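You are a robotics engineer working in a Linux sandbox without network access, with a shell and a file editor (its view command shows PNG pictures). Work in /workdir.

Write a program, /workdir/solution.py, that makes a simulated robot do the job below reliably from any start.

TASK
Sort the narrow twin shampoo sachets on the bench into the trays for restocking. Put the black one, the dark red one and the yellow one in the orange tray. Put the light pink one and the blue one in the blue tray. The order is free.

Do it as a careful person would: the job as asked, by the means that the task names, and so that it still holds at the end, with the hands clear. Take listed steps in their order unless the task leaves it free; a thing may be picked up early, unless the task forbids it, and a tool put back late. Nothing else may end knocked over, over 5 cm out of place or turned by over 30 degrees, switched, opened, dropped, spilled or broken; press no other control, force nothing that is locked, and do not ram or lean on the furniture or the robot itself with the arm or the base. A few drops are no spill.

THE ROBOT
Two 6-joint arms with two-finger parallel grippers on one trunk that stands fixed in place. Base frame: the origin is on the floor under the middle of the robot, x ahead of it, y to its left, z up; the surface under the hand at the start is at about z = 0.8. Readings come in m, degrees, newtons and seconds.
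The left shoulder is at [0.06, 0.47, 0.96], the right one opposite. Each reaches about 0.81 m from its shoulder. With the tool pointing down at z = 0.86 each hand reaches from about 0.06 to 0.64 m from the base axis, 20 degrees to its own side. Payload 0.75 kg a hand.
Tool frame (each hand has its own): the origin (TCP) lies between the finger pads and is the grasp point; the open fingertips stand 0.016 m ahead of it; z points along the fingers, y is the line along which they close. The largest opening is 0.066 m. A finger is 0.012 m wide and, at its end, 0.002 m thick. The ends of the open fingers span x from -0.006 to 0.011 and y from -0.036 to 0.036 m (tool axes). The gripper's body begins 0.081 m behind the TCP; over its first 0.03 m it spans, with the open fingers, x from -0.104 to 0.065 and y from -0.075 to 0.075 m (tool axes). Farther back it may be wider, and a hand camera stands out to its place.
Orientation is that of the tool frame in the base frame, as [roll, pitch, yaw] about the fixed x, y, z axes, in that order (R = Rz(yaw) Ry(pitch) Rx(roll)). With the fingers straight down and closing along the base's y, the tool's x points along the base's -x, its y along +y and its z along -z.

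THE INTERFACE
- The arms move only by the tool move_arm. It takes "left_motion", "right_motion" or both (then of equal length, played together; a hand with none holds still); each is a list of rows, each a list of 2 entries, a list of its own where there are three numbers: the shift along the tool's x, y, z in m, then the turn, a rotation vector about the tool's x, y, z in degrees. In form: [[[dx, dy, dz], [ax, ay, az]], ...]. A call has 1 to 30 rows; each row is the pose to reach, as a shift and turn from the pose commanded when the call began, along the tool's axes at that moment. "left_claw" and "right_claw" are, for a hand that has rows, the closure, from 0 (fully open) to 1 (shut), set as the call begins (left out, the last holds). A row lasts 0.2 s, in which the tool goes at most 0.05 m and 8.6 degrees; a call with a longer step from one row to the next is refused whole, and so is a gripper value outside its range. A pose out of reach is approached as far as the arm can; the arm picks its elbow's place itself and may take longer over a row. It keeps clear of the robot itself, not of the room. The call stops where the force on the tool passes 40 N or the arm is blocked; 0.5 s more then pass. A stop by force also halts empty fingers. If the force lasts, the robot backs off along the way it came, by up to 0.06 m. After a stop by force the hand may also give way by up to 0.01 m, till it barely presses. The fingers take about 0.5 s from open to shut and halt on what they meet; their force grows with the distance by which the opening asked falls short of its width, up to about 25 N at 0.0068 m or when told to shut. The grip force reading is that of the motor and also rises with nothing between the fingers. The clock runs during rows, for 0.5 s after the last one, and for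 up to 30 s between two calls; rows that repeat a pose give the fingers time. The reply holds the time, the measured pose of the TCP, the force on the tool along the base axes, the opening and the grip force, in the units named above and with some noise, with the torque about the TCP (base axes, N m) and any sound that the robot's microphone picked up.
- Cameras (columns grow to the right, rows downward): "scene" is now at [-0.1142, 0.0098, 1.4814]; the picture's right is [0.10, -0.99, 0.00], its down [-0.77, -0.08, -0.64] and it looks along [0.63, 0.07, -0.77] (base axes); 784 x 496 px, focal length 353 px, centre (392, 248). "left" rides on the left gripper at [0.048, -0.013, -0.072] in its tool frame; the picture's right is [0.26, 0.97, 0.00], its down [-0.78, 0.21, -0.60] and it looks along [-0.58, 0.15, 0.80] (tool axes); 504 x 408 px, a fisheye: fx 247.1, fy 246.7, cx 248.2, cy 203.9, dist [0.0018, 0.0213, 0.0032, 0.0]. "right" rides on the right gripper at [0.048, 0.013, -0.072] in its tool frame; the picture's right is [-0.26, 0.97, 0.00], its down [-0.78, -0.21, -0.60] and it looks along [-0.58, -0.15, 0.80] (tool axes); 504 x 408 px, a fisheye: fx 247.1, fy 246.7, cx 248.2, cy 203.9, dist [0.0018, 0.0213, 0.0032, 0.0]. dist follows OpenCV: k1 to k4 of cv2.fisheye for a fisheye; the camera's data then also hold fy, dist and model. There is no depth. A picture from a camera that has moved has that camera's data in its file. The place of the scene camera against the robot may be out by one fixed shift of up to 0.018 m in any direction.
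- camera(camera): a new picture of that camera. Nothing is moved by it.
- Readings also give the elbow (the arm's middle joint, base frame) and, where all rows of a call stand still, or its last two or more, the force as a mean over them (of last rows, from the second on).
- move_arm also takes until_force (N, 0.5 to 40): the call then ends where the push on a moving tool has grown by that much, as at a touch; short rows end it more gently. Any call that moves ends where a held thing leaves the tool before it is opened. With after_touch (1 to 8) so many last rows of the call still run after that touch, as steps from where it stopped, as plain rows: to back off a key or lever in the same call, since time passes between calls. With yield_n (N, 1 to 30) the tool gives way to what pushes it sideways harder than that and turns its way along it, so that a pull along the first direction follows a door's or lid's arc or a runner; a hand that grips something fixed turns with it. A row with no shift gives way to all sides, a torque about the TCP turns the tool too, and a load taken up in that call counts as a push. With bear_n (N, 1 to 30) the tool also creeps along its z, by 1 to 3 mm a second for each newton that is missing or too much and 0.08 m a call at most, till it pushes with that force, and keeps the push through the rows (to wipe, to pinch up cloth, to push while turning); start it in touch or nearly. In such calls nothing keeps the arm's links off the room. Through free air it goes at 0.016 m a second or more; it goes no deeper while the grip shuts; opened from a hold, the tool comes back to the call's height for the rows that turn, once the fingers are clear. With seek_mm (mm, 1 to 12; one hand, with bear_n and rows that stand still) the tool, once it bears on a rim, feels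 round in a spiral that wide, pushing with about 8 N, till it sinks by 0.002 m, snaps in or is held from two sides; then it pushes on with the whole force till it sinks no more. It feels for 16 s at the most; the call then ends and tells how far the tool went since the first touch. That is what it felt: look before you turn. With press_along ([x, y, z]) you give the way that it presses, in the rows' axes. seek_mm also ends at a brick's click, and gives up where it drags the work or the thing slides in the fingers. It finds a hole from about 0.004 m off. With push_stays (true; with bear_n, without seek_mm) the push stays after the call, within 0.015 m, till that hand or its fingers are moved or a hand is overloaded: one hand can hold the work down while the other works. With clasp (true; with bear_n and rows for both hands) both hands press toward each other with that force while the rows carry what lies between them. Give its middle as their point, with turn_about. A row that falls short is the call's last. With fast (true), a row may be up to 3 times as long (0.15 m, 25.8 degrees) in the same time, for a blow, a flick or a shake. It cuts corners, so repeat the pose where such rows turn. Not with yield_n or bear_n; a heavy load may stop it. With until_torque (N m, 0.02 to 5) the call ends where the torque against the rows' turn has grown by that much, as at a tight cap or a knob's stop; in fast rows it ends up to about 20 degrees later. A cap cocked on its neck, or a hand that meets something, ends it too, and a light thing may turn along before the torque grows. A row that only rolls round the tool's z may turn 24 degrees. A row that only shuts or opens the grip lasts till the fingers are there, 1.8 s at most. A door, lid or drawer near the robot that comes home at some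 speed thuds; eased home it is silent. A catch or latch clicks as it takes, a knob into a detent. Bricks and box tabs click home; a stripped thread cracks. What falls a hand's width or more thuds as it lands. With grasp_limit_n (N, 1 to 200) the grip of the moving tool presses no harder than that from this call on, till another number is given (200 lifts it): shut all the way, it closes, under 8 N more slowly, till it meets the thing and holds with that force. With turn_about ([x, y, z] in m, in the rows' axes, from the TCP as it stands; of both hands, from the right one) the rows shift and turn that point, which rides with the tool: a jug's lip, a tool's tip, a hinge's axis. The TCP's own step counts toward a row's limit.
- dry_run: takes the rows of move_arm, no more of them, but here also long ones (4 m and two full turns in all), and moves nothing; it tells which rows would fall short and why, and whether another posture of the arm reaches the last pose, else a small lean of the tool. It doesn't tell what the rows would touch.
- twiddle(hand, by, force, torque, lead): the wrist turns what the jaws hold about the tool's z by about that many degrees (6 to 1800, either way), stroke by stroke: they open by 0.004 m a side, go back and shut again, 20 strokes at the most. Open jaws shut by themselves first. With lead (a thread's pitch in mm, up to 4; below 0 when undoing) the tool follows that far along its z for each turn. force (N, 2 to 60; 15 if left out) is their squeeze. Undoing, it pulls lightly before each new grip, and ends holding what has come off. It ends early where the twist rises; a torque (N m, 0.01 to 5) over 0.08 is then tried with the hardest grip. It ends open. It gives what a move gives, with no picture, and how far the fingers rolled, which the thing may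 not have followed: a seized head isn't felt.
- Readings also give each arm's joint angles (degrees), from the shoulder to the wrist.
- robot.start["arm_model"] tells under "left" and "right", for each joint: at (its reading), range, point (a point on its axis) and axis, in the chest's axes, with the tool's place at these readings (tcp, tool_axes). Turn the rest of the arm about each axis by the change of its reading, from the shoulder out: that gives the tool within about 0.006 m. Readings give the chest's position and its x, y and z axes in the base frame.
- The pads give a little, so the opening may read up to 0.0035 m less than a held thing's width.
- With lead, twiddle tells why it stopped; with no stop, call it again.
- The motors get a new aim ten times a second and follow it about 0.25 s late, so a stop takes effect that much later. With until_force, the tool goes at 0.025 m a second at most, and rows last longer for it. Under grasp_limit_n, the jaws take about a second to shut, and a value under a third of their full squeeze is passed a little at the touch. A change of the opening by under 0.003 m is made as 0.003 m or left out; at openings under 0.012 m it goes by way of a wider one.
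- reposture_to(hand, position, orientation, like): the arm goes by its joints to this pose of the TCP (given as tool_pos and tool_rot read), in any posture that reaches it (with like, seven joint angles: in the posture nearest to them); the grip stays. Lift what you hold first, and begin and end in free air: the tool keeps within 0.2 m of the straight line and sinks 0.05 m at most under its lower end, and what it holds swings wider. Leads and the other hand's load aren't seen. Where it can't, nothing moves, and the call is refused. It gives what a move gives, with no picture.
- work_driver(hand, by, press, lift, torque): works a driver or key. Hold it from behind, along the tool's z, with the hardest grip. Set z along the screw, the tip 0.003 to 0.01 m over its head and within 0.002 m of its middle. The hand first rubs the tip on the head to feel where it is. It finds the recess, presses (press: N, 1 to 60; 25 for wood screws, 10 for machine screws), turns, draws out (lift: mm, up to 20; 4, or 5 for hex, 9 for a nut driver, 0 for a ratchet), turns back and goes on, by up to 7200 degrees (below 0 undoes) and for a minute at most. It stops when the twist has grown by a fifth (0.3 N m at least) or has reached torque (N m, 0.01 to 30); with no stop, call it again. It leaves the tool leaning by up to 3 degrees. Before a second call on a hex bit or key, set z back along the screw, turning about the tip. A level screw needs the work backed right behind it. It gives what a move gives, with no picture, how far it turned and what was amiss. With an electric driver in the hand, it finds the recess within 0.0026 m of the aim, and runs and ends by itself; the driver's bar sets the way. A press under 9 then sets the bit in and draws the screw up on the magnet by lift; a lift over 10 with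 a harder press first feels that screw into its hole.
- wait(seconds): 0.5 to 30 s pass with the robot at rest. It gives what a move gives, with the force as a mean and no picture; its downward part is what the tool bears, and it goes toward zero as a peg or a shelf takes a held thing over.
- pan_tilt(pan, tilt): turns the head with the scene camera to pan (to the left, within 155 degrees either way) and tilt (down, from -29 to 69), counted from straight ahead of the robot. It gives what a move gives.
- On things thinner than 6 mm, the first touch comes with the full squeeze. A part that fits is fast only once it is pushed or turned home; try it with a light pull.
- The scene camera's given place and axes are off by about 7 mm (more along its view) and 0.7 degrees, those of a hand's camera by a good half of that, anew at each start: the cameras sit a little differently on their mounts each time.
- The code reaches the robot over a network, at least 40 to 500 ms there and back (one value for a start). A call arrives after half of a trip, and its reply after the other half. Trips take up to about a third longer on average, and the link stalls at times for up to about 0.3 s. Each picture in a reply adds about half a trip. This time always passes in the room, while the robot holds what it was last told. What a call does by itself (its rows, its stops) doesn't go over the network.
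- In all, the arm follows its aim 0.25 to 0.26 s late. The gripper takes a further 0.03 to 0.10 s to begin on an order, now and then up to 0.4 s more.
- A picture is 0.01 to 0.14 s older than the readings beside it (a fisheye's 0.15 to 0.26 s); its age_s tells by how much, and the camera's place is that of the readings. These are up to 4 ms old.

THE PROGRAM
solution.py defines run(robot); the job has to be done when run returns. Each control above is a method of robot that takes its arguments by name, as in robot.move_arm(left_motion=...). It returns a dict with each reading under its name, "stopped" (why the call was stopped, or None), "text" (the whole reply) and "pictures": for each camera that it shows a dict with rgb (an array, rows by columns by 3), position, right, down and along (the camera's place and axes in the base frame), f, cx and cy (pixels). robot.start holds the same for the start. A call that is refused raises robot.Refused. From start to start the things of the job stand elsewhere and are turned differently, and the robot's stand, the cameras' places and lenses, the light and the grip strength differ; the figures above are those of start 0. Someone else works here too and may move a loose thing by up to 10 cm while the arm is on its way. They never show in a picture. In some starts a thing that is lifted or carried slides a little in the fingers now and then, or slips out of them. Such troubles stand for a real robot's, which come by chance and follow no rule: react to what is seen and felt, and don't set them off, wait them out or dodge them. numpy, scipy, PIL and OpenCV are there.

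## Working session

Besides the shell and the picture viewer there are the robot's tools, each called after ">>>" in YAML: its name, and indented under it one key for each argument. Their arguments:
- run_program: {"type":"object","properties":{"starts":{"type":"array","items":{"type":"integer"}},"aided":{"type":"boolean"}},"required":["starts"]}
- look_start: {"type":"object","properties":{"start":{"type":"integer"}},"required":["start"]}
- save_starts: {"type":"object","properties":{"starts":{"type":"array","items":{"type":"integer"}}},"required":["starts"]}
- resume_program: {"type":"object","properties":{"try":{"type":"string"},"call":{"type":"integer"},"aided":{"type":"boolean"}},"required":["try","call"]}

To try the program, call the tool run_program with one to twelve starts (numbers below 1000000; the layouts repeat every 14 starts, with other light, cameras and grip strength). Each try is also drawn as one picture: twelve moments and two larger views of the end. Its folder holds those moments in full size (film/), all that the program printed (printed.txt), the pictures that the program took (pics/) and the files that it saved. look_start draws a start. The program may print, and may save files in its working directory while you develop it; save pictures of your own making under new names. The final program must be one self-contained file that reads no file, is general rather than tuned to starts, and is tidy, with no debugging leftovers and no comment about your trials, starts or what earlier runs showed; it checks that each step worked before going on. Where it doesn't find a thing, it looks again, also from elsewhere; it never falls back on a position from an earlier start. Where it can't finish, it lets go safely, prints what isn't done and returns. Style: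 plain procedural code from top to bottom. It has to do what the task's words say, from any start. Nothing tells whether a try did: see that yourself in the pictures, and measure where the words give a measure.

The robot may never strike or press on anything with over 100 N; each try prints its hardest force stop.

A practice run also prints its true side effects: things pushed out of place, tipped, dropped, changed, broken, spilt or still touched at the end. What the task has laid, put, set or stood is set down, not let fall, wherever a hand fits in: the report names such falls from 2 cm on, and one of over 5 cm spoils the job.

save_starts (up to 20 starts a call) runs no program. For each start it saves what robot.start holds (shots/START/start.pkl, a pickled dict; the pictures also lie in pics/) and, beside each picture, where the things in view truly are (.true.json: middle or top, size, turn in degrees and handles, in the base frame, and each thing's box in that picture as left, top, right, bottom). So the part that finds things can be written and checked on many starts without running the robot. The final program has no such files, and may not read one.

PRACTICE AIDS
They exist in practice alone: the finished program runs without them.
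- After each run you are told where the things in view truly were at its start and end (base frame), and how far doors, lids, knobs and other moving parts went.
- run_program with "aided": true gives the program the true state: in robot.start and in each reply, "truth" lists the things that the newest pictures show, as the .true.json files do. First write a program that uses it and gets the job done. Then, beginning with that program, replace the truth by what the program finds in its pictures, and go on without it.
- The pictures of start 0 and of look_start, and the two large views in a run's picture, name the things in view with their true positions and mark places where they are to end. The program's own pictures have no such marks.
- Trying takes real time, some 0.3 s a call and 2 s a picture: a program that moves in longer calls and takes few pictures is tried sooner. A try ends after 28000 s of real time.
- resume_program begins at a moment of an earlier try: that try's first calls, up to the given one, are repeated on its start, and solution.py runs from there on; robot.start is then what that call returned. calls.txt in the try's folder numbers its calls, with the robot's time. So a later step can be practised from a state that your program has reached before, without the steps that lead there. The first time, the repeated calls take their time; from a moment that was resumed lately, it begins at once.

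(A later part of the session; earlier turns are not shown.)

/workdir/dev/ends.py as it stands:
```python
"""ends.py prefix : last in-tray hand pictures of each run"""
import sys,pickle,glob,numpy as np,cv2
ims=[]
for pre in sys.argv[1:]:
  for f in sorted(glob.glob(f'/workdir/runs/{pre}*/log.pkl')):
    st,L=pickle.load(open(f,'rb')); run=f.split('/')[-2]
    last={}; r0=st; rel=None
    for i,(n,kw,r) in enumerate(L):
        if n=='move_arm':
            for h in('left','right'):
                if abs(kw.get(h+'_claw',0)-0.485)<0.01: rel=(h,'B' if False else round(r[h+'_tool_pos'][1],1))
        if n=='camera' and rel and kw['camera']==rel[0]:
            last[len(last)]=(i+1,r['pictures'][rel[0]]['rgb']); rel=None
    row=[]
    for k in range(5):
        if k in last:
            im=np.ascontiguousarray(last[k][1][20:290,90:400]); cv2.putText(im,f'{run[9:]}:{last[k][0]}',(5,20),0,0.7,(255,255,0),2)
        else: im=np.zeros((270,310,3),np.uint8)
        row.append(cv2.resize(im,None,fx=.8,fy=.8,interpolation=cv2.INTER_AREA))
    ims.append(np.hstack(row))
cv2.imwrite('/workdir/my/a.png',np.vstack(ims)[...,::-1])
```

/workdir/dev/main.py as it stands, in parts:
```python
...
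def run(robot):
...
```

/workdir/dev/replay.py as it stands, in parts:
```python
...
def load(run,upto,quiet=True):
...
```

>>> run_program:
  starts: [32,35,41,34,36,30]
  aided: true

```text
start 32: the program ran to its end; ended at 314 s after 211 calls; force stops 1, the hardest at 40 N; side effects: none; picture: runs/023_start32/film.png
truly, at the start (base frame, m): shampoo twin sachet middle [0.437, -0.152, 0.808], turned 174.0 degrees; softener tray middle [0.656, -0.197, 0.83], turned 48.0 degrees; shampoo twin sachet middle [0.388, 0.229, 0.809], turned 16.0 degrees; orange powder tray middle [0.587, 0.044, 0.83], turned -161.0 degrees; shampoo twin sachet middle [0.31, -0.249, 0.808], turned 47.0 degrees; shampoo twin sachet middle [0.267, -0.034, 0.809], turned 101.0 degrees; shampoo twin sachet middle [0.513, 0.249, 0.808], turned -98.0 degrees
truly, at the end (base frame, m): shampoo twin sachet middle [0.676, -0.201, 0.812]; softener tray middle [0.663, -0.2, 0.83], turned 50.0 degrees; shampoo twin sachet middle [0.576, 0.046, 0.82]; orange powder tray middle [0.586, 0.05, 0.83], turned -161.0 degrees; shampoo twin sachet middle [0.652, -0.192, 0.809]; shampoo twin sachet middle [0.564, 0.034, 0.823]; shampoo twin sachet middle [0.581, 0.036, 0.817]; kitchen scale tare button middle [0.514, -0.49, 0.819], slid to -0.0 (shut 0.0, open 0.002)
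truly, parts that move: kitchen scale tare button slides from 0 (shut) to 2 (open) mm: -0 at the start, -0 to -0 on the way, -0 at the end; spray bottle trigger turns from 0 (shut) to 20 (open) degrees: -0 at the start, -0 to -0 on the way, -0 at the end; left bench drawer slides from 0 (shut) to 330 (open) mm: 0 at the start, 0 to 0 on the way, 0 at the end; middle bench drawer slides from 0 (shut) to 330 (open) mm: -0 at the start, -0 to -0 on the way, -0 at the end
 0.8169, off 0.0041 -0.0018, tilt [ 1.5 -0.6] 
    pinch 0.0049 [-0.0004 -0.0001  0.    ] 0.0063 1.1
  tray [ 0.656  -0.1929 51.9072]
  close [  0.6437  -0.2142 208.8126]
  release 6.7 [ 0.6756 -0.2091  0.8412] [-0.0005 -0.0003 -0.0019] [25. 11.] 18.7
   STOP 90 stopped in row 3 (right hand): the force on the tool passed its limit at 40 N (the readings are from after the stop); the commanded pose is now the measured one
  in tray {'yellow': 0.0, 'dark red': 0.13, 'black': 0.0, 'blue': 0.47, 'light pink': 0.37, 'back': 0.14}
survey 0 {'orange tray': [0.601, 0.033, 18.169], 'blue tray': [0.671, -0.212, 228.204], 'yellow': [0.526, 0.241, 172.893], 'dark red': [0.403, 0.222, 104.456], 'black': [0.267, -0.042, 10.514]} {}
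('yellow', 'left', None) 143.3
    tilt [-3.5 -4.8  6.5 -0.   0.2 -1. ] 0.97
  yellow: at the touch z 0.8155, off 0.0036 -0.0016, tilt [-1.  -5.8] 
    pinch 0.0045 [0.0007 0.0008 0.0002] 0.0065 1.3
  tray [ 0.58    0.0279 16.3336]
  close [ 0.5788  0.0321 16.7359]
  release 24.9 [0.5581 0.0505 0.8569] [ 0.0003 -0.0003 -0.0021] [ 16. -13.] 16.4
  in tray {'yellow': 0.77, 'dark red': 0.0, 'black': 0.0, 'blue': 0.0, 'light pink': 0.0, 'back': 0.0}
survey 0 {'orange tray': [0.6, 0.039, 17.883], 'blue tray': [0.671, -0.212, 228.077], 'dark red': [0.403, 0.222, 104.697], 'black': [0.268, -0.042, 10.61]} {}
('black', 'left', None) 201.3
    tilt [-0.4  0.   4.1  0.2  0.1 -0.9] 0.96
  black: at the touch z 0.8157, off 0.0074 -0.0005, tilt [-1.2 -6.2] 
    pinch 0.0049 [ 0.0004 -0.0008 -0.0001] 0.0065 0.0
  tray [5.798000e-01 3.480000e-02 1.963829e+02]
  close [ 0.5791  0.0371 16.8589]
  release 11.3 [0.5741 0.012  0.844 ] [-0.0006  0.0005 -0.0028] [ 23. -21.] 16.4
  in tray {'yellow': 0.77, 'dark red': 0.0, 'black': 0.4, 'blue': 0.0, 'light pink': 0.0, 'back': 0.57}
survey 0 {'orange tray': [0.6, 0.039, 197.865], 'blue tray': [0.671, -0.212, 228.401], 'dark red': [0.403, 0.222, 104.607]} {}
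('dark red', 'left', None) 259.2
    tilt [ 0.6  0.1  2.3 -0.2  0.6 -0.9] 0.98
  dark red: at the touch z 0.8164, off 0.0025 0.0004, tilt [-0.7 -5.8] 
    pinch 0.0065 [-0.0005  0.0008  0.0001] 0.0045 1.5
  tray [5.8210e-01 3.3600e-02 1.9588e+02]
  close [ 0.5811  0.0367 17.2886]
  release 10.2 [0.5862 0.0149 0.8494] [-0.0009  0.001  -0.0051] [ 26. -23.] 1.7
  in tray {'yellow': 0.0, 'dark red': 0.07, 'black': 0.08, 'blue': 0.0, 'light pink': 0.0, 'back': 0.51}
survey 0 {'orange tray': [0.6, 0.039, 17.918], 'blue tray': [0.67, -0.212, 228.409]} {}
real 887 cpu 54

start 35: the program ran to its end; ended at 320 s after 222 calls; force stops 0; side effects: none; picture: runs/023_start35/film.png
truly, at the start (base frame, m): shampoo twin sachet middle [0.418, -0.375, 0.808], turned -164.0 degrees; softener tray middle [0.596, -0.349, 0.83], turned -7.0 degrees; shampoo twin sachet middle [0.351, 0.157, 0.809], turned -7.0 degrees; orange powder tray middle [0.561, -0.107, 0.83], turned 165.0 degrees; shampoo twin sachet middle [0.294, -0.345, 0.808], turned -102.0 degrees; shampoo twin sachet middle [0.251, -0.087, 0.809], turned -147.0 degrees; shampoo twin sachet middle [0.554, 0.139, 0.808], turned 58.0 degrees; kitchen scale middle [0.6, -0.535, 0.809], turned -90.0 degrees
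truly, at the end (base frame, m): shampoo twin sachet middle [0.606, -0.33, 0.809]; softener tray middle [0.596, -0.349, 0.83], turned -7.0 degrees; shampoo twin sachet middle [0.566, -0.098, 0.809]; orange powder tray middle [0.561, -0.107, 0.83], turned 165.0 degrees; shampoo twin sachet middle [0.598, -0.373, 0.81]; shampoo twin sachet middle [0.544, -0.147, 0.81]; shampoo twin sachet middle [0.548, -0.096, 0.831]
truly, parts that move: kitchen scale tare button slides from 0 (shut) to 2 (open) mm: -0 at the start, -0 to -0 on the way, -0 at the end; spray bottle trigger turns from 0 (shut) to 20 (open) degrees: -0 at the start, -0 to -0 on the way, -0 at the end
 'yellow': [0.562, 0.149, 150.391], 'dark red': [0.359, 0.162, 83.438], 'black': [0.257, -0.08, 123.797]} {}
('black', 'right', None) 112.5
    tilt [-0.2  1.7  4.6  0.1  0.3  0.5] 0.92
  black: at the touch z 0.8161, off 0.0017 0.0047, tilt [-2.   3.8] 
    pinch 0.0052 [-0.0006 -0.0024 -0.0001] 0.0063 0.9
  tray [ 5.589000e-01 -9.110000e-02  1.656596e+02]
  close [  0.5562  -0.0918 -14.0406]
  release 8.3 [ 0.5465 -0.1109  0.8327] [ 0.001  -0.0016 -0.0002] [4. 3.] 16.8
  in tray {'yellow': 0.0, 'dark red': 0.05, 'black': 0.35, 'blue': 0.0, 'light pink': 0.0, 'back': 0.42}
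survey 0 {'orange tray': [0.575, -0.101, 165.087], 'blue tray': [0.612, -0.346, 172.879], 'yellow': [0.562, 0.149, 150.108], 'dark red': [0.359, 0.163, 83.224]} {}
('dark red', 'right', None) 167.3
    tilt [ 0.4 -0.9 -0.3  0.2  0.2  0.1] 0.93
  dark red: at the touch z 0.8215, off -0.0020 -0.0009, tilt [-2.6  3.1] 
    pinch 0.0038 [-0.004   0.0016 -0.0001] 0.0061 0.7
  tray [ 5.584000e-01 -9.780000e-02  1.637684e+02]
  close [ 5.588000e-01 -9.620000e-02  1.645964e+02]
  release 5.8 [ 0.5624 -0.0707  0.8404] [-0.0007 -0.0016 -0.0003] [12.  9.] 4.7
  in tray {'yellow': 0.0, 'dark red': 0.92, 'black': 0.38, 'blue': 0.0, 'light pink': 0.0, 'back': 0.44}
survey 0 {'orange tray': [0.575, -0.101, 165.1], 'blue tray': [0.611, -0.346, 172.857], 'yellow': [0.562, 0.148, 150.14]} {}
('yellow', 'left', array([ 3.30000000e-01, -3.00000000e-02, -6.16172898e+01])) 221.2
    tilt [-1.1 -0.8  2.9  0.1 -0.  -0.2] 0.97
  yellow: at the touch z 0.8174, off 0.0033 -0.0009, tilt [-0.5 -1.2] 
    pinch 0.005 [ 0.0006  0.0015 -0.0002] 0.0049 4.2
survey 0 {'orange tray': [0.575, -0.101, 165.116], 'blue tray': [0.611, -0.345, 172.785]} {}
survey 25 {'orange tray': [0.571, -0.097, 165.098], 'blue tray': [0.607, -0.34, 172.775], 'yellow': [0.311, -0.024, 126.627]} {'yellow': ['yellow', 'back']}
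('yellow', 'right', None) 265.7
    tilt [-0.6 -0.8  1.5  0.1  0.2  0.5] 0.97
  yellow: at the touch z 0.8177, off -0.0009 0.0073, tilt [-3.6  3.3] 
    pinch 0.0048 [ 0.0002 -0.0005 -0.0001] 0.0063 3.7
  tray [ 5.567000e-01 -9.740000e-02  1.651809e+02]
  close [ 5.568000e-01 -9.710000e-02  1.643959e+02]
  release 5.5 [ 0.5609 -0.0716  0.8452] [ 0.0007 -0.0008 -0.0029] [11.  9.] 18.5
  in tray {'yellow': 0.46, 'dark red': 0.52, 'black': 0.3, 'blue': 0.0, 'light pink': 0.0, 'back': 0.27}
survey 0 {'orange tray': [0.575, -0.102, 165.083], 'blue tray': [0.612, -0.345, 172.557]} {'yellow': ['yellow', 'back']}
real 735 cpu 60

start 41: the program ran to its end; ended at 330 s after 203 calls; force stops 0; side effects: none; picture: runs/023_start41/film.png
truly, at the start (base frame, m): shampoo twin sachet middle [0.39, -0.101, 0.808], turned -87.0 degrees; softener tray middle [0.594, -0.107, 0.83], turned 162.0 degrees; shampoo twin sachet middle [0.261, 0.225, 0.809], turned -6.0 degrees; orange powder tray middle [0.667, 0.218, 0.83], turned -163.0 degrees; shampoo twin sachet middle [0.247, -0.192, 0.808], turned 152.0 degrees; shampoo twin sachet middle [0.371, 0.047, 0.809], turned 74.0 degrees; shampoo twin sachet middle [0.543, 0.417, 0.808], turned 67.0 degrees
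truly, at the end (base frame, m): shampoo twin sachet middle [0.593, -0.105, 0.808]; softener tray middle [0.594, -0.107, 0.83], turned 162.0 degrees; shampoo twin sachet middle [0.684, 0.197, 0.813]; orange powder tray middle [0.667, 0.218, 0.83], turned -163.0 degrees; shampoo twin sachet middle [0.607, -0.075, 0.812]; shampoo twin sachet middle [0.661, 0.19, 0.809]; shampoo twin sachet middle [0.644, 0.228, 0.809]; kitchen scale tare button middle [0.514, -0.39, 0.819], slid to -0.0 (shut 0.0, open 0.002)
truly, parts that move: kitchen scale tare button slides from 0 (shut) to 2 (open) mm: -0 at the start, -0 to -0 on the way, -0 at the end; spray bottle trigger turns from 0 (shut) to 20 (open) degrees: -0 at the start, -0 to -0 on the way, -0 at the end; middle bench drawer slides from 0 (shut) to 330 (open) mm: -0 at the start, -0 to -0 on the way, -0 at the end
.0001, tilt [1.7 0.1] 
    pinch 0.0039 [ 0.0012  0.0013 -0.0003] 0.0065 1.4
  tray [ 0.663   0.2226 20.1297]
  close [ 0.6651  0.2167 20.0526]
  release 8.0 [0.6737 0.1941 0.8426] [-0.0031  0.0002  0.001 ] [ 25. -11.] 16.8
  in tray {'yellow': 0.73, 'dark red': 0.0, 'black': 0.04, 'blue': 0.0, 'light pink': 0.0, 'back': 0.26}
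survey 0 {'orange tray': [0.686, 0.229, 16.985], 'blue tray': [0.613, -0.096, 162.68], 'dark red': [0.276, 0.229, 83.502], 'blue': [0.402, -0.091, 3.033], 'light pink': [0.265, -0.186, 65.246]} {}
('dark red', 'left', None) 132.9
    tilt [-0.1  0.3  0.9  0.1 -0.   0.3] 0.95
  dark red: at the touch z 0.8161, off -0.0007 0.0045, tilt [1.5 0.2] 
    pinch 0.0062 [-0.0019  0.0019 -0.0003] 0.0046 2.9
   STOP 98 stopped in row 1 (left hand): the held thing left the tool; the commanded pose is now the measured one
  tray [ 0.6637  0.2246 20.3934]
  close [ 0.6661  0.218  20.7815]
    slack 0.0042 0.8
  release 7.9 [0.6704 0.1937 0.8475] [-0.0018  0.0025 -0.0022] [ 24. -11.] 6.8
  in tray {'yellow': 0.64, 'dark red': 0.71, 'black': 0.01, 'blue': 0.0, 'light pink': 0.0, 'back': 0.08}
survey 0 {'orange tray': [0.686, 0.229, 16.904], 'blue tray': [0.613, -0.096, 162.732], 'blue': [0.402, -0.091, 3.129], 'light pink': [0.265, -0.186, 66.186]} {}
('blue', 'right', None) 199.6
    tilt [ 0.9 -0.2 -0.  -0.  -0.1 -0.1] 0.96
  blue: at the touch z 0.8166, off 0.0021 0.0025, tilt [ 0.4 -0.8] 
    pinch 0.0038 [ 0.0001 -0.0015  0.0001] 0.0053 1.4
  tray [ 5.946000e-01 -1.050000e-01  1.644468e+02]
  close [ 5.93200e-01 -1.07000e-01  1.64403e+02]
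  release 16.5 [ 0.5731 -0.1241  0.8446] [-0.0001 -0.0005 -0.0024] [10.  7.] 6.5
  in tray {'yellow': 0.0, 'dark red': 0.0, 'black': 0.08, 'blue': 0.41, 'light pink': 0.0, 'back': 0.17}
survey 0 {'orange tray': [0.686, 0.229, 16.977], 'blue tray': [0.613, -0.096, 162.744], 'light pink': [0.265, -0.183, 62.81]} {}
('light pink', 'right', None) 258.6
    tilt [-0.8 -0.6  0.2 -0.3  0.2 -0.1] 0.93
  light pink: at the touch z 0.8170, off 0.0079 -0.0012, tilt [-0.6 -0.7] 
    pinch 0.0042 [-0.0016 -0.0011 -0.0003] 0.0053 2.0
  tray [ 5.917000e-01 -1.066000e-01  1.642055e+02]
  close [ 5.908000e-01 -1.096000e-01  1.630807e+02]
  release 7.8 [ 0.602  -0.0877  0.8425] [ 0.0008 -0.0003 -0.0067] [20. 14.] 6.8
  in tray {'yellow': 0.0, 'dark red': 0.17, 'black': 0.02, 'blue': 0.29, 'light pink': 0.69, 'back': 0.12}
survey 0 {'orange tray': [0.686, 0.229, 16.926], 'blue tray': [0.613, -0.096, 162.798]} {}
real 739 cpu 53

start 34: the program ran to its end; ended at 412 s after 216 calls; force stops 1, the hardest at 40 N; side effects: none; picture: runs/023_start34/film.png
truly, at the start (base frame, m): shampoo twin sachet middle [0.289, -0.119, 0.808], turned 53.0 degrees; softener tray middle [0.66, -0.076, 0.83], turned 14.0 degrees; shampoo twin sachet middle [0.286, 0.233, 0.809], turned -152.0 degrees; orange powder tray middle [0.618, 0.123, 0.83], turned 176.0 degrees; shampoo twin sachet middle [0.393, -0.307, 0.808], turned 63.0 degrees; shampoo twin sachet middle [0.411, 0.105, 0.809], turned 22.0 degrees; shampoo twin sachet middle [0.465, 0.357, 0.808], turned 103.0 degrees
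truly, at the end (base frame, m): shampoo twin sachet middle [0.627, -0.052, 0.809]; softener tray middle [0.66, -0.077, 0.83], turned 15.0 degrees; shampoo twin sachet middle [0.606, 0.099, 0.814]; orange powder tray middle [0.617, 0.117, 0.83], turned 177.0 degrees; shampoo twin sachet middle [0.654, -0.102, 0.809]; shampoo twin sachet middle [0.599, 0.089, 0.819]; shampoo twin sachet middle [0.608, 0.087, 0.816]; kitchen scale tare button middle [0.514, -0.39, 0.819], slid to -0.0 (shut 0.0, open 0.002)
truly, parts that move: kitchen scale tare button slides from 0 (shut) to 2 (open) mm: -0 at the start, -0 to -0 on the way, -0 at the end; right bench drawer slides from 0 (shut) to 330 (open) mm: 0 at the start, 0 to 0 on the way, 0 at the end; spray bottle trigger turns from 0 (shut) to 20 (open) degrees: -0 at the start, -0 to -0 on the way, -0 at the end
49, off 0.0031 0.0014, tilt [ 2.1 -3. ] 
    pinch 0.0043 [-0.0015  0.0001  0.    ] 0.0045 4.0
   STOP 101 stopped in row 2 (left hand): the held thing left the tool; the commanded pose is now the measured one
  tray [6.155000e-01 1.231000e-01 1.775279e+02]
    slack 0.0035 0.1
  close [6.072000e-01 1.170000e-01 1.768718e+02]
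  release 7.0 [0.6125 0.0916 0.8465] [-0.0034  0.0015  0.0007] [ 23. -15.] 7.6
  in tray {'yellow': 0.29, 'dark red': 0.32, 'black': 0.01, 'blue': 0.0, 'light pink': 0.0, 'back': 0.04}
survey 0 {'orange tray': [0.64, 0.136, 175.472], 'blue tray': [0.682, -0.067, 13.806], 'blue': [0.293, -0.104, 143.333], 'light pink': [0.395, -0.297, 152.831]} {}
('light pink', 'right', None) 224.8
    tilt [ 1.5 -1.3 -1.9 -0.1 -0.1 -0.3] 0.97
  light pink: at the touch z 0.8164, off 0.0030 0.0058, tilt [ 0.7 -1.9] 
    pinch 0.005 [-0.0024  0.0005  0.0002] 0.0065 2.0
  tray [ 6.659000e-01 -8.040000e-02  1.933071e+02]
  close [ 6.624000e-01 -7.860000e-02  1.942683e+02]
  release 21.4 [ 0.6512 -0.1028  0.8337] [-0.0064 -0.004  -0.0027] [31. 12.] 6.7
  in tray {'yellow': 0.0, 'dark red': 0.0, 'black': 0.0, 'blue': 0.04, 'light pink': 0.66, 'back': 0.0}
survey 0 {'orange tray': [0.64, 0.131, 175.12], 'blue tray': [0.681, -0.068, 14.03], 'blue': [0.292, -0.104, 143.325]} {}
('blue', 'right', None) 294.6
    tilt [-0.4 -1.7 -0.3 -0.1 -0.4 -0.1] 0.97
  blue: at the touch z 0.8178, off 0.0017 0.0015, tilt [-1.  -2.4] 
    pinch 0.0042 [-0.0012 -0.0016 -0.0005] 0.0065 1.8
  tray [ 0.6613 -0.0864 12.7217]
  close [ 0.6611 -0.0827 14.475 ]
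  release 12.8 [ 0.6315 -0.0633  0.841 ] [-0.0007 -0.0018 -0.0026] [28. 20.] 14.8
   STOP 197 stopped in row 2 (right hand): the force on the tool passed its limit at 40 N (the readings are from after the stop); the commanded pose is now the measured one
  in tray {'yellow': 0.0, 'dark red': 0.0, 'black': 0.08, 'blue': 0.47, 'light pink': 0.57, 'back': 0.11}
survey 0 {'orange tray': [0.639, 0.13, 175.223], 'blue tray': [0.681, -0.068, 194.147]} {}
survey 25 {'orange tray': [0.631, 0.129, 175.171], 'blue tray': [0.672, -0.069, 194.257]} {}
survey -25 {'orange tray': [0.645, 0.13, 175.541], 'blue tray': [0.688, -0.069, 194.164]} {}
survey left {'orange tray': [0.624, 0.127, 178.606], 'blue tray': [0.688, -0.069, 194.164]} {}
survey right {'orange tray': [0.624, 0.127, 178.606], 'blue tray': [0.653, -0.085, 195.866]} {}
The black sachet was laid in the orange tray and is nowhere else, but it shows poorly there.
real 4069 cpu 76

start 36: the program ran to its end; ended at 295 s after 197 calls; force stops 0; side effects: none; picture: runs/023_start36/film.png
truly, at the start (base frame, m): shampoo twin sachet middle [0.395, -0.091, 0.808], turned 90.0 degrees; softener tray middle [0.627, -0.177, 0.83], turned -177.0 degrees; shampoo twin sachet middle [0.288, 0.203, 0.809], turned -90.0 degrees; orange powder tray middle [0.591, 0.058, 0.83], turned -83.0 degrees; shampoo twin sachet middle [0.33, -0.21, 0.808], turned -62.0 degrees; shampoo twin sachet middle [0.351, 0.008, 0.809], turned -101.0 degrees; shampoo twin sachet middle [0.527, 0.389, 0.808], turned -171.0 degrees; middle bench drawer middle [0.407, -0.28, 0.664], slid to -0.0 (shut 0.0, open 0.33); kitchen scale tare button middle [0.514, -0.44, 0.819], slid to -0.0 (shut 0.0, open 0.002); kitchen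 scale middle [0.6, -0.385, 0.809], turned -90.0 degrees; left bench drawer middle [0.407, 0.213, 0.664], slid to 0.0 (shut 0.0, open 0.33)
truly, at the end (base frame, m): shampoo twin sachet middle [0.635, -0.179, 0.809]; softener tray middle [0.627, -0.177, 0.83], turned -177.0 degrees; shampoo twin sachet middle [0.586, 0.073, 0.809]; orange powder tray middle [0.591, 0.058, 0.83], turned -83.0 degrees; shampoo twin sachet middle [0.63, -0.15, 0.814]; shampoo twin sachet middle [0.613, 0.053, 0.812]; shampoo twin sachet middle [0.613, 0.054, 0.819]; kitchen scale tare button middle [0.514, -0.44, 0.819], slid to -0.0 (shut 0.0, open 0.002)
truly, parts that move: middle bench drawer slides from 0 (shut) to 330 (open) mm: -0 at the start, -0 to -0 on the way, -0 at the end; kitchen scale tare button slides from 0 (shut) to 2 (open) mm: -0 at the start, -0 to -0 on the way, -0 at the end; left bench drawer slides from 0 (shut) to 330 (open) mm: 0 at the start, 0 to 0 on the way, 0 at the end; spray bottle trigger turns from 0 (shut) to 20 (open) degrees: -0 at the start, -0 to -0 on the way, -0 at the end
.97
  light pink: at the touch z 0.8176, off 0.0026 -0.0002, tilt [ 0.5 -2.7] 
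    pinch 0.0039 [-0.001  -0.0006 -0.0005] 0.0058 0.2
  tray [ 0.6275 -0.1826  2.3559]
  close [ 0.6275 -0.1827  2.1186]
  release 5.2 [ 0.6254 -0.1566  0.8401] [ 0.0002 -0.0006 -0.0013] [17. 10.] 19.1
  in tray {'yellow': 0.0, 'dark red': 0.35, 'black': 0.0, 'blue': 0.39, 'light pink': 0.23, 'back': 0.18}
survey 0 {'orange tray': [0.613, 0.069, 97.04], 'blue tray': [0.649, -0.173, 2.406], 'yellow': [0.546, 0.406, 100.811], 'dark red': [0.295, 0.218, 0.116], 'black': [0.358, 0.018, 170.221]} {}
('dark red', 'left', None) 121.1
    tilt [-3.9  0.6  6.1  0.1  0.2 -0.4] 0.98
  dark red: at the touch z 0.8159, off 0.0053 -0.0039, tilt [-2.9 -2.7] 
    pinch 0.0052 [-0.0004  0.001   0.    ] 0.0061 0.5
  tray [5.87900e-01 5.32000e-02 9.64959e+01]
  close [5.87100e-01 5.83000e-02 9.81334e+01]
  release 20.2 [0.564  0.0637 0.8505] [-0.0028  0.0022  0.0008] [ 13. -10.] 18.0
  in tray {'yellow': 0.0, 'dark red': 0.77, 'black': 0.0, 'blue': 0.0, 'light pink': 0.0, 'back': 0.0}
survey 0 {'orange tray': [0.613, 0.069, 97.082], 'blue tray': [0.649, -0.173, 2.444], 'yellow': [0.546, 0.406, 100.818], 'black': [0.357, 0.018, 169.826]} {}
('black', 'left', None) 183.5
    tilt [-0.1  0.5  3.4  0.1  0.  -0.3] 0.96
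  black: at the touch z 0.8152, off 0.0027 -0.0015, tilt [-3.4 -2.5] 
    pinch 0.0044 [0.0001 0.0002 0.    ] 0.0054 0.6
  tray [5.8710e-01 5.2600e-02 9.7006e+01]
  close [5.86000e-01 3.71000e-02 9.66797e+01]
  release 8.3 [0.6078 0.0564 0.8429] [-0.0008  0.0005 -0.005 ] [ 23. -17.] 7.0
  in tray {'yellow': 0.0, 'dark red': 0.62, 'black': 0.21, 'blue': 0.0, 'light pink': 0.0, 'back': 0.31}
survey 0 {'orange tray': [0.613, 0.069, 97.077], 'blue tray': [0.649, -0.173, 2.489], 'yellow': [0.546, 0.406, 100.78]} {}
('yellow', 'left', None) 241.2
    tilt [ 0.5  0.1  1.2 -0.2 -0.  -0.3] 0.99
  yellow: at the touch z 0.8166, off 0.0011 0.0007, tilt [-2.9 -2.3] 
    pinch 0.0052 [0.0015 0.0005 0.0005] 0.0042 2.9
   STOP 174 stopped in row 4 (left hand): the held thing left the tool; the commanded pose is now the measured one
  tray [5.8820e-01 5.1500e-02 9.7022e+01]
  close [5.87800e-01 3.92000e-02 9.60411e+01]
  release 8.5 [0.6096 0.0572 0.848 ] [-0.0011 -0.0001  0.002 ] [ 23. -17.] 2.2
  in tray {'yellow': 0.81, 'dark red': 0.5, 'black': 0.04, 'blue': 0.0, 'light pink': 0.0, 'back': 0.01}
survey 0 {'orange tray': [0.613, 0.069, 97.038], 'blue tray': [0.649, -0.173, 2.496]} {}
real 707 cpu 53

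start 30: the program ran to its end; ended at 351 s after 209 calls; force stops 1, the hardest at 40 N; side effects: none; picture: runs/023_start30/film.png
truly, at the start (base frame, m): shampoo twin sachet middle [0.309, -0.113, 0.808], turned 135.0 degrees; softener tray middle [0.661, -0.132, 0.83], turned 171.0 degrees; shampoo twin sachet middle [0.378, 0.204, 0.809], turned -42.0 degrees; orange powder tray middle [0.604, 0.111, 0.83], turned 90.0 degrees; shampoo twin sachet middle [0.433, -0.256, 0.808], turned 56.0 degrees; shampoo twin sachet middle [0.45, -0.111, 0.809], turned 3.0 degrees; shampoo twin sachet middle [0.555, 0.411, 0.808], turned 68.0 degrees; left bench drawer middle [0.457, 0.213, 0.664], slid to 0.0 (shut 0.0, open 0.33)
truly, at the end (base frame, m): shampoo twin sachet middle [0.645, -0.156, 0.809]; softener tray middle [0.661, -0.132, 0.83], turned 171.0 degrees; shampoo twin sachet middle [0.63, 0.093, 0.811]; orange powder tray middle [0.601, 0.112, 0.83], turned 90.0 degrees; shampoo twin sachet middle [0.679, -0.112, 0.81]; shampoo twin sachet middle [0.64, 0.12, 0.816]; shampoo twin sachet middle [0.592, 0.127, 0.809]
truly, parts that move: left bench drawer slides from 0 (shut) to 330 (open) mm: 0 at the start, 0 to 0 on the way, 0 at the end; middle bench drawer slides from 0 (shut) to 330 (open) mm: -0 at the start, -0 to -0 on the way, -0 at the end; kitchen scale tare button slides from 0 (shut) to 2 (open) mm: -0 at the start, -0 to -0 on the way, -0 at the end; spray bottle trigger turns from 0 (shut) to 20 (open) degrees: -0 at the start, -0 to -0 on the way, -0 at the end
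[0.6237 0.1181 0.8425] [-0.0028  0.0001 -0.0029] [ 20. -12.] 3.0
  in tray {'yellow': 0.54, 'dark red': 0.64, 'black': 0.0, 'blue': 0.0, 'light pink': 0.0, 'back': 0.0}
survey 0 {'orange tray': [0.611, 0.098, 269.002], 'blue tray': [0.665, -0.147, 169.673], 'black': [0.452, -0.121, 92.535], 'blue': [0.31, -0.125, 43.202], 'light pink': [0.427, -0.263, 145.061]} {}
('blue', 'right', None) 150.4
    tilt [-1.7  1.   4.6 -0.1  0.1  0.3] 0.97
  blue: at the touch z 0.8148, off 0.0072 0.0016, tilt [-0.2  2. ] 
   STOP 104 stopped in row 1 (right hand): the held thing left the tool; the commanded pose is now the measured one
    pinch 0.004 [-0.001  -0.0015  0.0005] 0.0059 3.1
  tray [ 6.595000e-01 -1.263000e-01  1.726865e+02]
  close [ 6.592000e-01 -1.288000e-01  1.723279e+02]
  release 25.5 [ 0.6435 -0.15    0.8566] [-0.0004 -0.0016  0.0006] [22. 12.] 7.0
  in tray {'yellow': 0.0, 'dark red': 0.0, 'black': 0.04, 'blue': 0.63, 'light pink': 0.0, 'back': 0.13}
survey 0 {'orange tray': [0.611, 0.098, 268.809], 'blue tray': [0.664, -0.147, 169.711], 'black': [0.452, -0.121, 92.778], 'light pink': [0.427, -0.263, 144.997]} {}
('light pink', 'right', None) 217.4
    tilt [-0.  -0.5  1.4 -0.   0.2  0.3] 0.96
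  light pink: at the touch z 0.8161, off 0.0040 0.0047, tilt [-0.5  1.6] 
    pinch 0.0042 [-0.0016 -0.0012  0.0004] 0.0019 14.3
  tray [ 6.612000e-01 -1.272000e-01  1.730259e+02]
  close [ 6.611000e-01 -1.282000e-01  1.716669e+02]
  release 12.8 [ 0.6547 -0.1035  0.848 ] [ 0.0004 -0.0027  0.0011] [30. 18.] 18.5
   STOP 160 stopped in row 1 (right hand): the force on the tool passed its limit at 40 N (the readings are from after the stop); the commanded pose is now the measured one
  in tray {'yellow': 0.0, 'dark red': 0.0, 'black': 0.07, 'blue': 0.54, 'light pink': 0.79, 'back': 0.15}
survey 0 {'orange tray': [0.611, 0.098, 268.902], 'blue tray': [0.664, -0.147, 169.847], 'black': [0.452, -0.121, 92.678]} {}
('black', 'left', None) 285.8
    tilt [ 1.7 -1.6  4.1  0.  -0.2 -0. ] 0.88
  black: at the touch z 0.8126, off 0.0032 0.0013, tilt [ 1.5 -2.1] UNSEEN
    pinch 0.005 [ 0.001  -0.0003  0.0013] 0.0041 1.9
  tray [ 0.6032  0.1148 89.7918]
  close None
    slack 0.0037 0.3
  release 8.9 [0.6265 0.1145 0.8484] [-0.001  -0.0002 -0.0028] [ 23. -15.] 7.5
  in tray {'yellow': 0.55, 'dark red': 0.52, 'black': 0.22, 'blue': 0.0, 'light pink': 0.0, 'back': 0.41}
survey 0 {'orange tray': [0.611, 0.098, 268.737], 'blue tray': [0.664, -0.147, 169.727]} {}
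real 752 cpu 54
```

```bash
cd /workdir/dev; python ends.py 023
```

```text
(no output)
```

View /workdir/my/a.png

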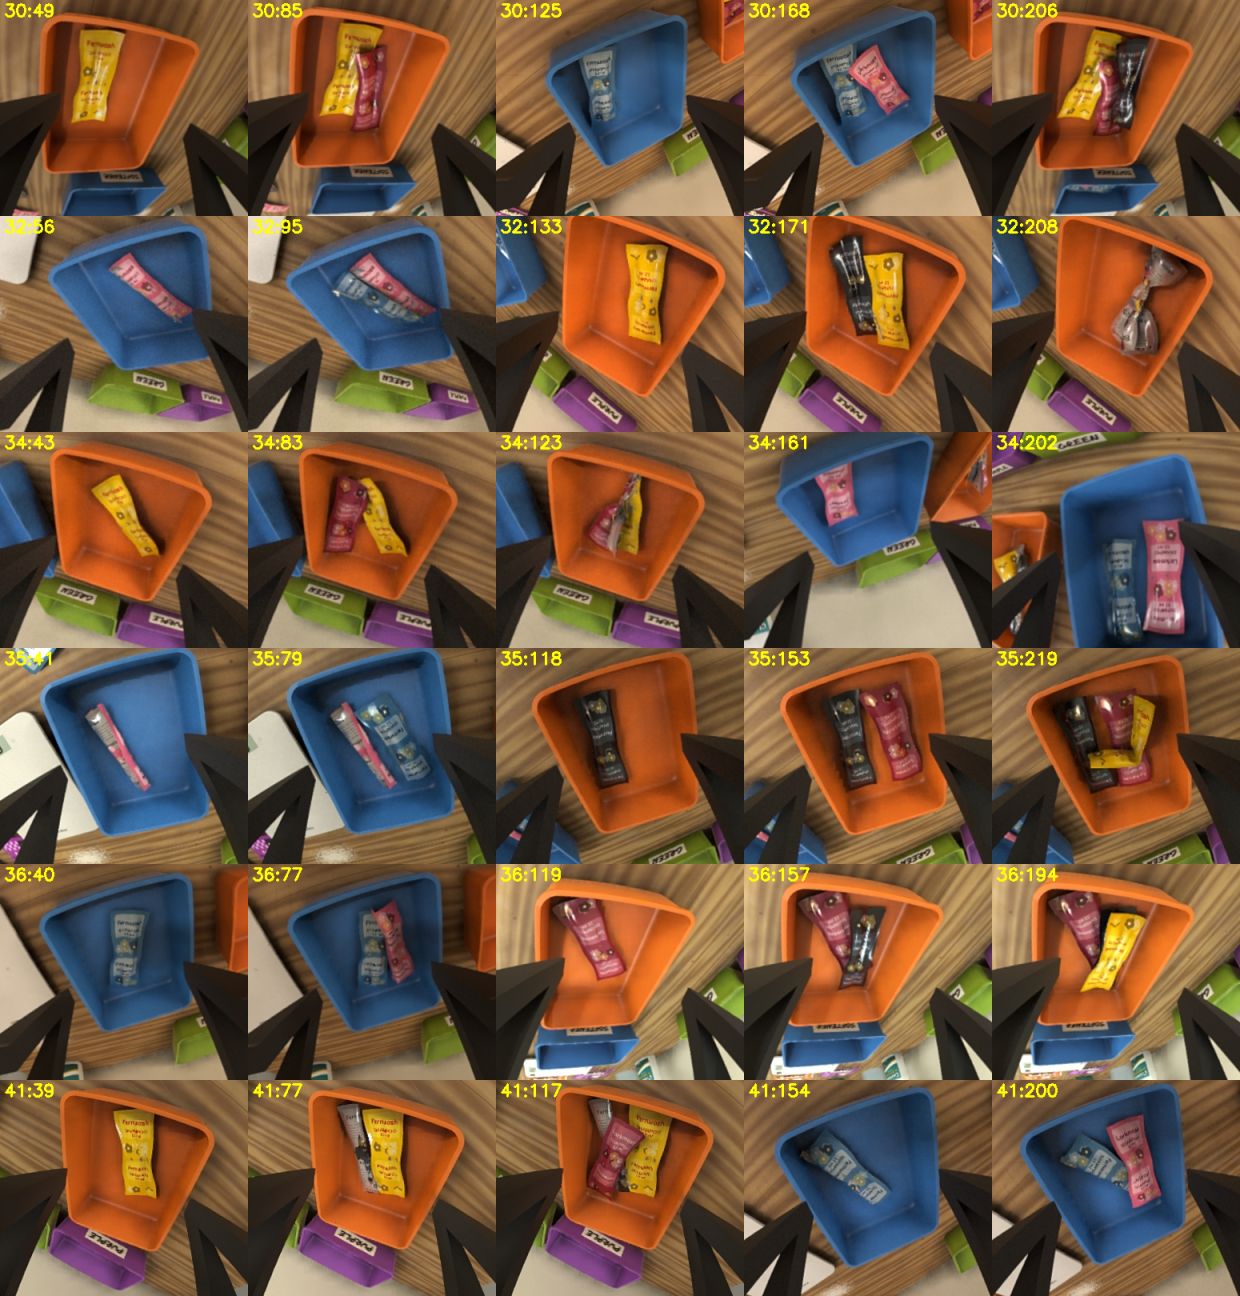

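```bash
cd /workdir/dev; cat > t42.py <<'EOF'
"""moves after each release, with the true tray shifts"""
import sys,pickle,glob,numpy as np
np.set_printoptions(precision=0,suppress=True,linewidth=220)
for pre in sys.argv[1:]:
  for f in sorted(glob.glob(f'/workdir/runs/{pre}*/log.pkl')):
    st,L=pickle.load(open(f,'rb')); run=f.split('/')[-2]
    def trays(r):
        return {t['name'][:4]:np.array(t['middle'][:2]) for t in r.get('truth',[]) if t['name'].startswith(('soft','oran'))}
    last=trays(st); seq=None
    for i,(n,kw,r) in enumerate(L):
        if n=='move_arm':
            h='left' if 'left_motion' in kw else 'right'
            if abs(kw.get(h+'_claw',0)-0.485)<0.01 and seq is None: p0=np.array(r[h+'_tool_pos']); seq=[f'{run[4:]} {i+1}']
            elif seq is not None:
                seq.append(('O' if h+'_claw' in kw else '')+str(((np.array(r[h+'_tool_pos'])-p0)*1000).round()).replace('.','').replace('  ',' '))
        elif n=='camera':
            now=trays(r); d={k:((now[k]-last[k])*1000).round() for k in now if k in last and np.abs(now[k]-last[k]).max()>0.0015}; last.update(now)
            if seq is not None: print(' '.join(seq[:1]+seq[2:8]),d or ''); seq=None
            elif d: print('   at',i+1,d)
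EOF
python - <<'EOF'
import pickle
st,L=pickle.load(open('/workdir/runs/023_start32/log.pkl','rb'))
print(st['truth'][:2])
EOF
python t42.py 023; echo; python t42.py 020
```

```text
[{'name': 'shampoo twin sachet', 'centre': [0.437, -0.152, 0.808], 'size': [0.048, 0.13, 0.017], 'yaw': 174.0, 'tilt': 0, 'foot_top_z': [0.8, 0.817]}, {'name': 'softener tray', 'centre': [0.656, -0.197, 0.83], 'size': [0.205, 0.145, 0.06], 'yaw': 48.0, 'tilt': 0, 'foot_top_z': [0.8, 0.86]}]
Traceback (most recent call last):
  File "/workdir/dev/t42.py", line 9, in <module>
    last=trays(st); seq=None
  File "/workdir/dev/t42.py", line 8, in trays
    return {t['name'][:4]:np.array(t['middle'][:2]) for t in r.get('truth',[]) if t['name'].startswith(('soft','oran'))}
                                   ~^^^^^^^^^^
KeyError: 'middle'
Traceback (most recent call last):
  File "/workdir/dev/t42.py", line 9, in <module>
    last=trays(st); seq=None
  File "/workdir/dev/t42.py", line 8, in trays
    return {t['name'][:4]:np.array(t['middle'][:2]) for t in r.get('truth',[]) if t['name'].startswith(('soft','oran'))}
                                   ~^^^^^^^^^^
KeyError: 'middle'
```

```bash
cd /workdir/dev; sed -i "s/t\['middle'\]/t['centre']/" t42.py; python t42.py 023; echo; python t42.py 020
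```

```text
start30 41 [-5 3 -3] [-3 1 22] O[-3 1 23] [ 8 -5 70] O[ 8 -5 71] [ -9 65 123] {'oran': array([-3.,  1.])}
start30 77 [-5 5 -5] [-3 3 26] O[-4 2 26] [-7 -0 82] O[-7 -0 82] [-53 70 129] 
start30 117 [-5 -2 -7] [-6 1 21] O[-6 1 22] [ 7 10 58] O[ 7 10 59] [-99  2 102] 
start30 156 [-4 -3 -4] [-1 -2 19] O[-1 -2 18] O[-1 -2 18] [-3 -5 33] [-0 -6 50] 
start30 197 [-2 2 8] [-6 3 18] [-5 2 28] O[-5 2 28] [-6 1 79] O[-6 1 79] 
start32 47 [-5 -2 0] [-4 -2 11] [-1 -2 26] O[-1 -2 27] [ 7 1 76] O[ 7 1 76] {'soft': array([-1.,  2.])}
start32 85 [-6 -3 -4] [-6 2 27] O[-6 3 28] [-6 3 49] [-6 4 55] [-5 4 83] {'soft': array([ 8., -5.])}
start32 124 [-3 3 2] [-3 1 18] [-3 1 27] O[-2 2 27] [ 5 -8 58] O[ 6 -8 59] {'oran': array([0., 6.])}
start32 162 [-1 1 7] [-1 4 13] [ 2 5 27] O[ 2 5 27] [ 3 5 77] O[ 3 5 77] 
start32 200 [-3 1 0] [-1 0 32] O[-1 0 32] [ 1 4 64] O[ 1 3 64] [-94 42 120] 
start34 35 [-3 2 -1] [-5 -1 20] O[-5 -1 21] [ 4 -7 71] O[ 4 -7 72] [-77  7 119] 
start34 74 [-4 1 1] [-3 5 12] [-0 6 19] O[-0 7 19] [-1 8 82] O[-1 8 82] 
start34 114 [-3 3 -4] [ 3 10 13] [ 5 9 27] O[ 5 9 30] [ 5 9 71] O[ 5 9 71] 
start34 153 [-3 -3 -5] [-4 -0 22] O[-2 1 28] [ 6 10 85] O[ 6 10 85] [-101 -29 126] {'oran': array([ 0., -2.])}
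start34 192 [-4 -2 -1] [ 3 -6 22] O[ 4 -6 24] [ 5 -6 35] [ 9 -4 50] [12 -4 75] 
start35 32 [-6 -2 2] [-2 5 16] [ 1 9 27] O[ 1 9 28] [-4 8 83] O[-2 8 89] 
start35 71 [-2 -2 6] [ 2 -7 24] O[ 2 -7 24] [-2 -8 79] O[-2 -8 79] [-50 -20 140] 
start35 109 [-3 -1 6] [-6 1 11] [-4 5 29] O[-4 5 29] [ 4 10 76] O[ 4 10 76] 
start35 145 [-3 -2 -2] [-4 -5 20] O[-4 -6 20] [ 1 -9 84] O[ 1 -9 85] [-73 -23 130] 
start35 211 [-4 -3 3] [-2 -9 22] O[-2 -9 22] [-0 -9 76] O[-0 -9 76] [-73 -20 132] 
start36 31 [-3 -3 -0] [-7 3 7] [-4 4 20] O[-4 5 24] [ 3 8 81] O[ 3 8 81] 
start36 69 [-3 -2 -1] [-0 -6 22] O[-1 -7 23] [ 1 -8 80] O[ 2 -8 80] [-82 -45 132] 
start36 110 [-3 3 -1] [-0 4 16] [ 0 3 29] O[ 0 3 29] [10 -6 65] O[10 -6 66] 
start36 149 [-2 2 7] [-4 -1 23] O[-4 -1 23] [-4 -0 80] O[-4 -2 80] [-58 83 126] 
start36 185 [-1 0 8] [-4 1 9] [-5 -2 25] O[-5 -1 25] [-5 -4 66] O[-6 -3 65] 
start41 31 [-6 3 -1] [-3 2 22] O[-4 2 22] [ 9 -2 71] O[ 9 -2 72] [-72 -12 121] 
start41 69 [-5 2 -5] [-0 10 20] O[ 0 10 21] [ 3 9 84] O[ 3 9 83] [-101  27 124] 
start41 109 [-6 4 1] [-1 3 31] O[-1 3 32] [ 3 4 84] O[ 3 4 84] [-95 27 123] 
start41 145 [-3 -2 10] [-2 -0 17] [ 0 2 34] O[-0 2 34] [ 7 8 77] O[ 7 8 77] 
start41 192 [-6 -4 4] [-3 -1 36] O[-3 -2 36] [-3 -3 66] O[-3 -3 65] [-95 -19 132] 

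start30 35 [-6 4 -3] [-4 3 27] O[-4 3 27] [ 5 -6 73] O[ 5 -6 73] [-15 60 122] 
start30 70 [-10  5 -9] [-11  1 16] O[-11  0 17] [-11  2 76] O[-10  2 76] [-52 78 121] 
start30 108 [-6 0 -2] [-7 2 22] O[-8 1 22] [ 4 10 50] O[ 6 11 54] [-98  3 103] 
start30 147 [-1 -7 -2] [ 3 -9 12] [ 4 -8 26] O[ 5 -8 26] [ 5 -5 62] O[ 6 -5 61] 
start30 184 [-10  4 -8] [-9 1 19] O[-8 0 23] [-6 -2 72] O[-7 -2 72] [-55 79 115] 
start31 31 [-6 0 -0] [-5 -1 25] O[-5 -1 25] [ 6 -6 68] O[ 6 -6 68] [-85 -14 117] 
start31 69 [ -5  8 -11] [-5 8 14] O[-5 7 17] [-3 7 73] O[-2 7 73] [-99 29 120] 
start31 114 [-8 -3 -2] [-6 -2 15] O[-6 -1 18] [ 3 7 81] O[ 3 7 81] [-77 -8 129] 
start31 151 [ 0 -6 10] [ 1 -8 10] [ 4 -8 23] O[ 4 -8 23] [ 7 -6 77] O[ 6 -7 77] 
start31 190 [ 1 10 -3] [ 4 12 22] O[ 4 12 24] [ 7 12 76] O[ 7 12 76] [-71 40 118] 
start32 33 [-4 -5 -1] [ 1 -5 20] O[ 1 -5 21] [ 3 -5 42] [ 8 -2 46] [10 1 75] 
start32 73 [-7 4 -2] [-8 7 25] O[-7 7 24] [-7 8 65] [-5 7 84] O[-6 8 84] 
start32 111 [-4 2 -1] [-5 -0 14] O[-5 -0 14] [ 4 -8 49] O[ 4 -8 49] [-73  2 100] 
start32 150 [-2 6 -6] [ 2 9 19] O[ 3 9 20] [ 5 7 81] O[ 5 7 81] [-77 50 116] 
start32 191 [ 2 10 1] [ 4 9 22] O[ 4 9 23] [ 5 8 66] O[ 5 8 67] [-81 49 115] 
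start34 35 [-8 2 -5] [-8 2 19] O[-7 1 23] [ 4 -7 75] O[ 4 -7 75] [-81  9 118] {'oran': array([2., 5.])}
start34 73 [-4 8 -9] [-2 10 14] O[-1 10 18] [ 0 8 75] O[ 0 8 75] [-96 61 122] 
start34 110 [ -2 10 -10] [-1 11 15] O[-0 11 18] [ 2 12 74] O[ 2 12 74] [-90 61 115] 
start34 147 [-4 -2 -2] [-1 0 17] O[ 0 2 22] [ 9 6 87] O[ 9 6 88] [-99 -37 124] 
start34 186 [ 4 -9 0] [ 4 -10 10] [ 6 -9 21] O[ 6 -9 23] [12 -6 75] O[12 -6 75] 
start35 32 [-6 8 6] [-5 9 11] [-1 11 25] O[-1 11 26] [-4 12 82] O[-4 12 86] 
start35 70 [-3 -2 14] O[-3 -2 15] [ 2 5 68] [ 1 6 81] O[ 1 6 85] [-50 25 139] 
start35 106 [-5 -6 -1] [-3 -7 20] O[-2 -8 20] [-5 -8 76] O[-5 -8 80] [-61 -16 134] 
start35 145 [-5 -7 0] [ -4 -10 18] O[-3 -9 24] [ -2 -10 83] O[ -2 -10 83] [-73 -20 132] 
start35 211 [-6 -6 -4] [-3 -8 23] O[-3 -9 23] [-3 -9 74] O[ -3 -10 75] [-73 -22 129] 
start36 31 [-5 -2 1] [-5 4 12] O[-5 4 11] [ 4 8 81] O[ 4 8 81] [-79  3 124] 
start36 69 [ -1 -11 -3] [ 1 -9 22] O[ 1 -10 22] [-5 -9 75] O[-5 -9 76] [-85 -44 130] 
start36 110 [-2 4 -0] [ 1 5 12] [ 1 5 22] O[ 1 5 22] [10 -4 63] O[11 -5 64] 
start36 148 [-6 0 -1] [-7 -1 25] O[-8 -0 25] [-6 -5 79] O[-5 -5 79] [-56 85 124] 
start36 185 [-6 0 -4] [-6 -1 24] O[-6 -2 25] [-4 -4 71] O[-4 -4 71] [-59 82 120] 
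start39 43 [-6 0 5] [-4 -2 19] O[-5 -3 20] [ 2 -6 86] O[ 2 -7 89] [-55 -16 140] 
start39 79 [-1 9 -2] [ 2 10 23] O[ 2 11 25] [ 4 10 87] O[ 4 10 87] [-63 41 135] 
start39 117 [-2 10 -4] [-1 11 15] O[ 0 10 19] [ 1 12 71] O[ 1 13 71] [-62 42 128] 
start39 157 [-4 -5 -3] [-3 -6 20] O[-3 -6 21] [ 8 2 60] O[ 8 2 61] [-28 -81 100] 
start39 195 [-9 3 -3] [-8 6 16] O[-8 7 17] [-1 9 79] O[-3 9 80] [-73 -77 115] 
start41 44 [-8 4 -2] [-4 2 11] [-3 1 22] O[-3 1 22] [ 6 -5 67] O[ 6 -5 67] 
start41 82 [-4 8 -5] [-2 9 17] O[-2 9 20] O[-1 8 19] [-0 8 61] [-1 8 77] 
start41 125 [-1 6 -1] [ 4 8 29] O[ 4 8 29] [ 6 9 79] O[ 6 9 80] [-95 32 122] {'oran': array([ 0., -2.])}
start41 162 [-4 -5 -0] [-1 0 24] O[-1 1 25] [ 8 7 70] O[ 9 8 72] [-68 19 123] 
start41 200 [-8 -5 -4] [-5 -6 19] O[-5 -6 20] [-2 -5 61] O[-2 -4 61] [-97 -18 124] 
```

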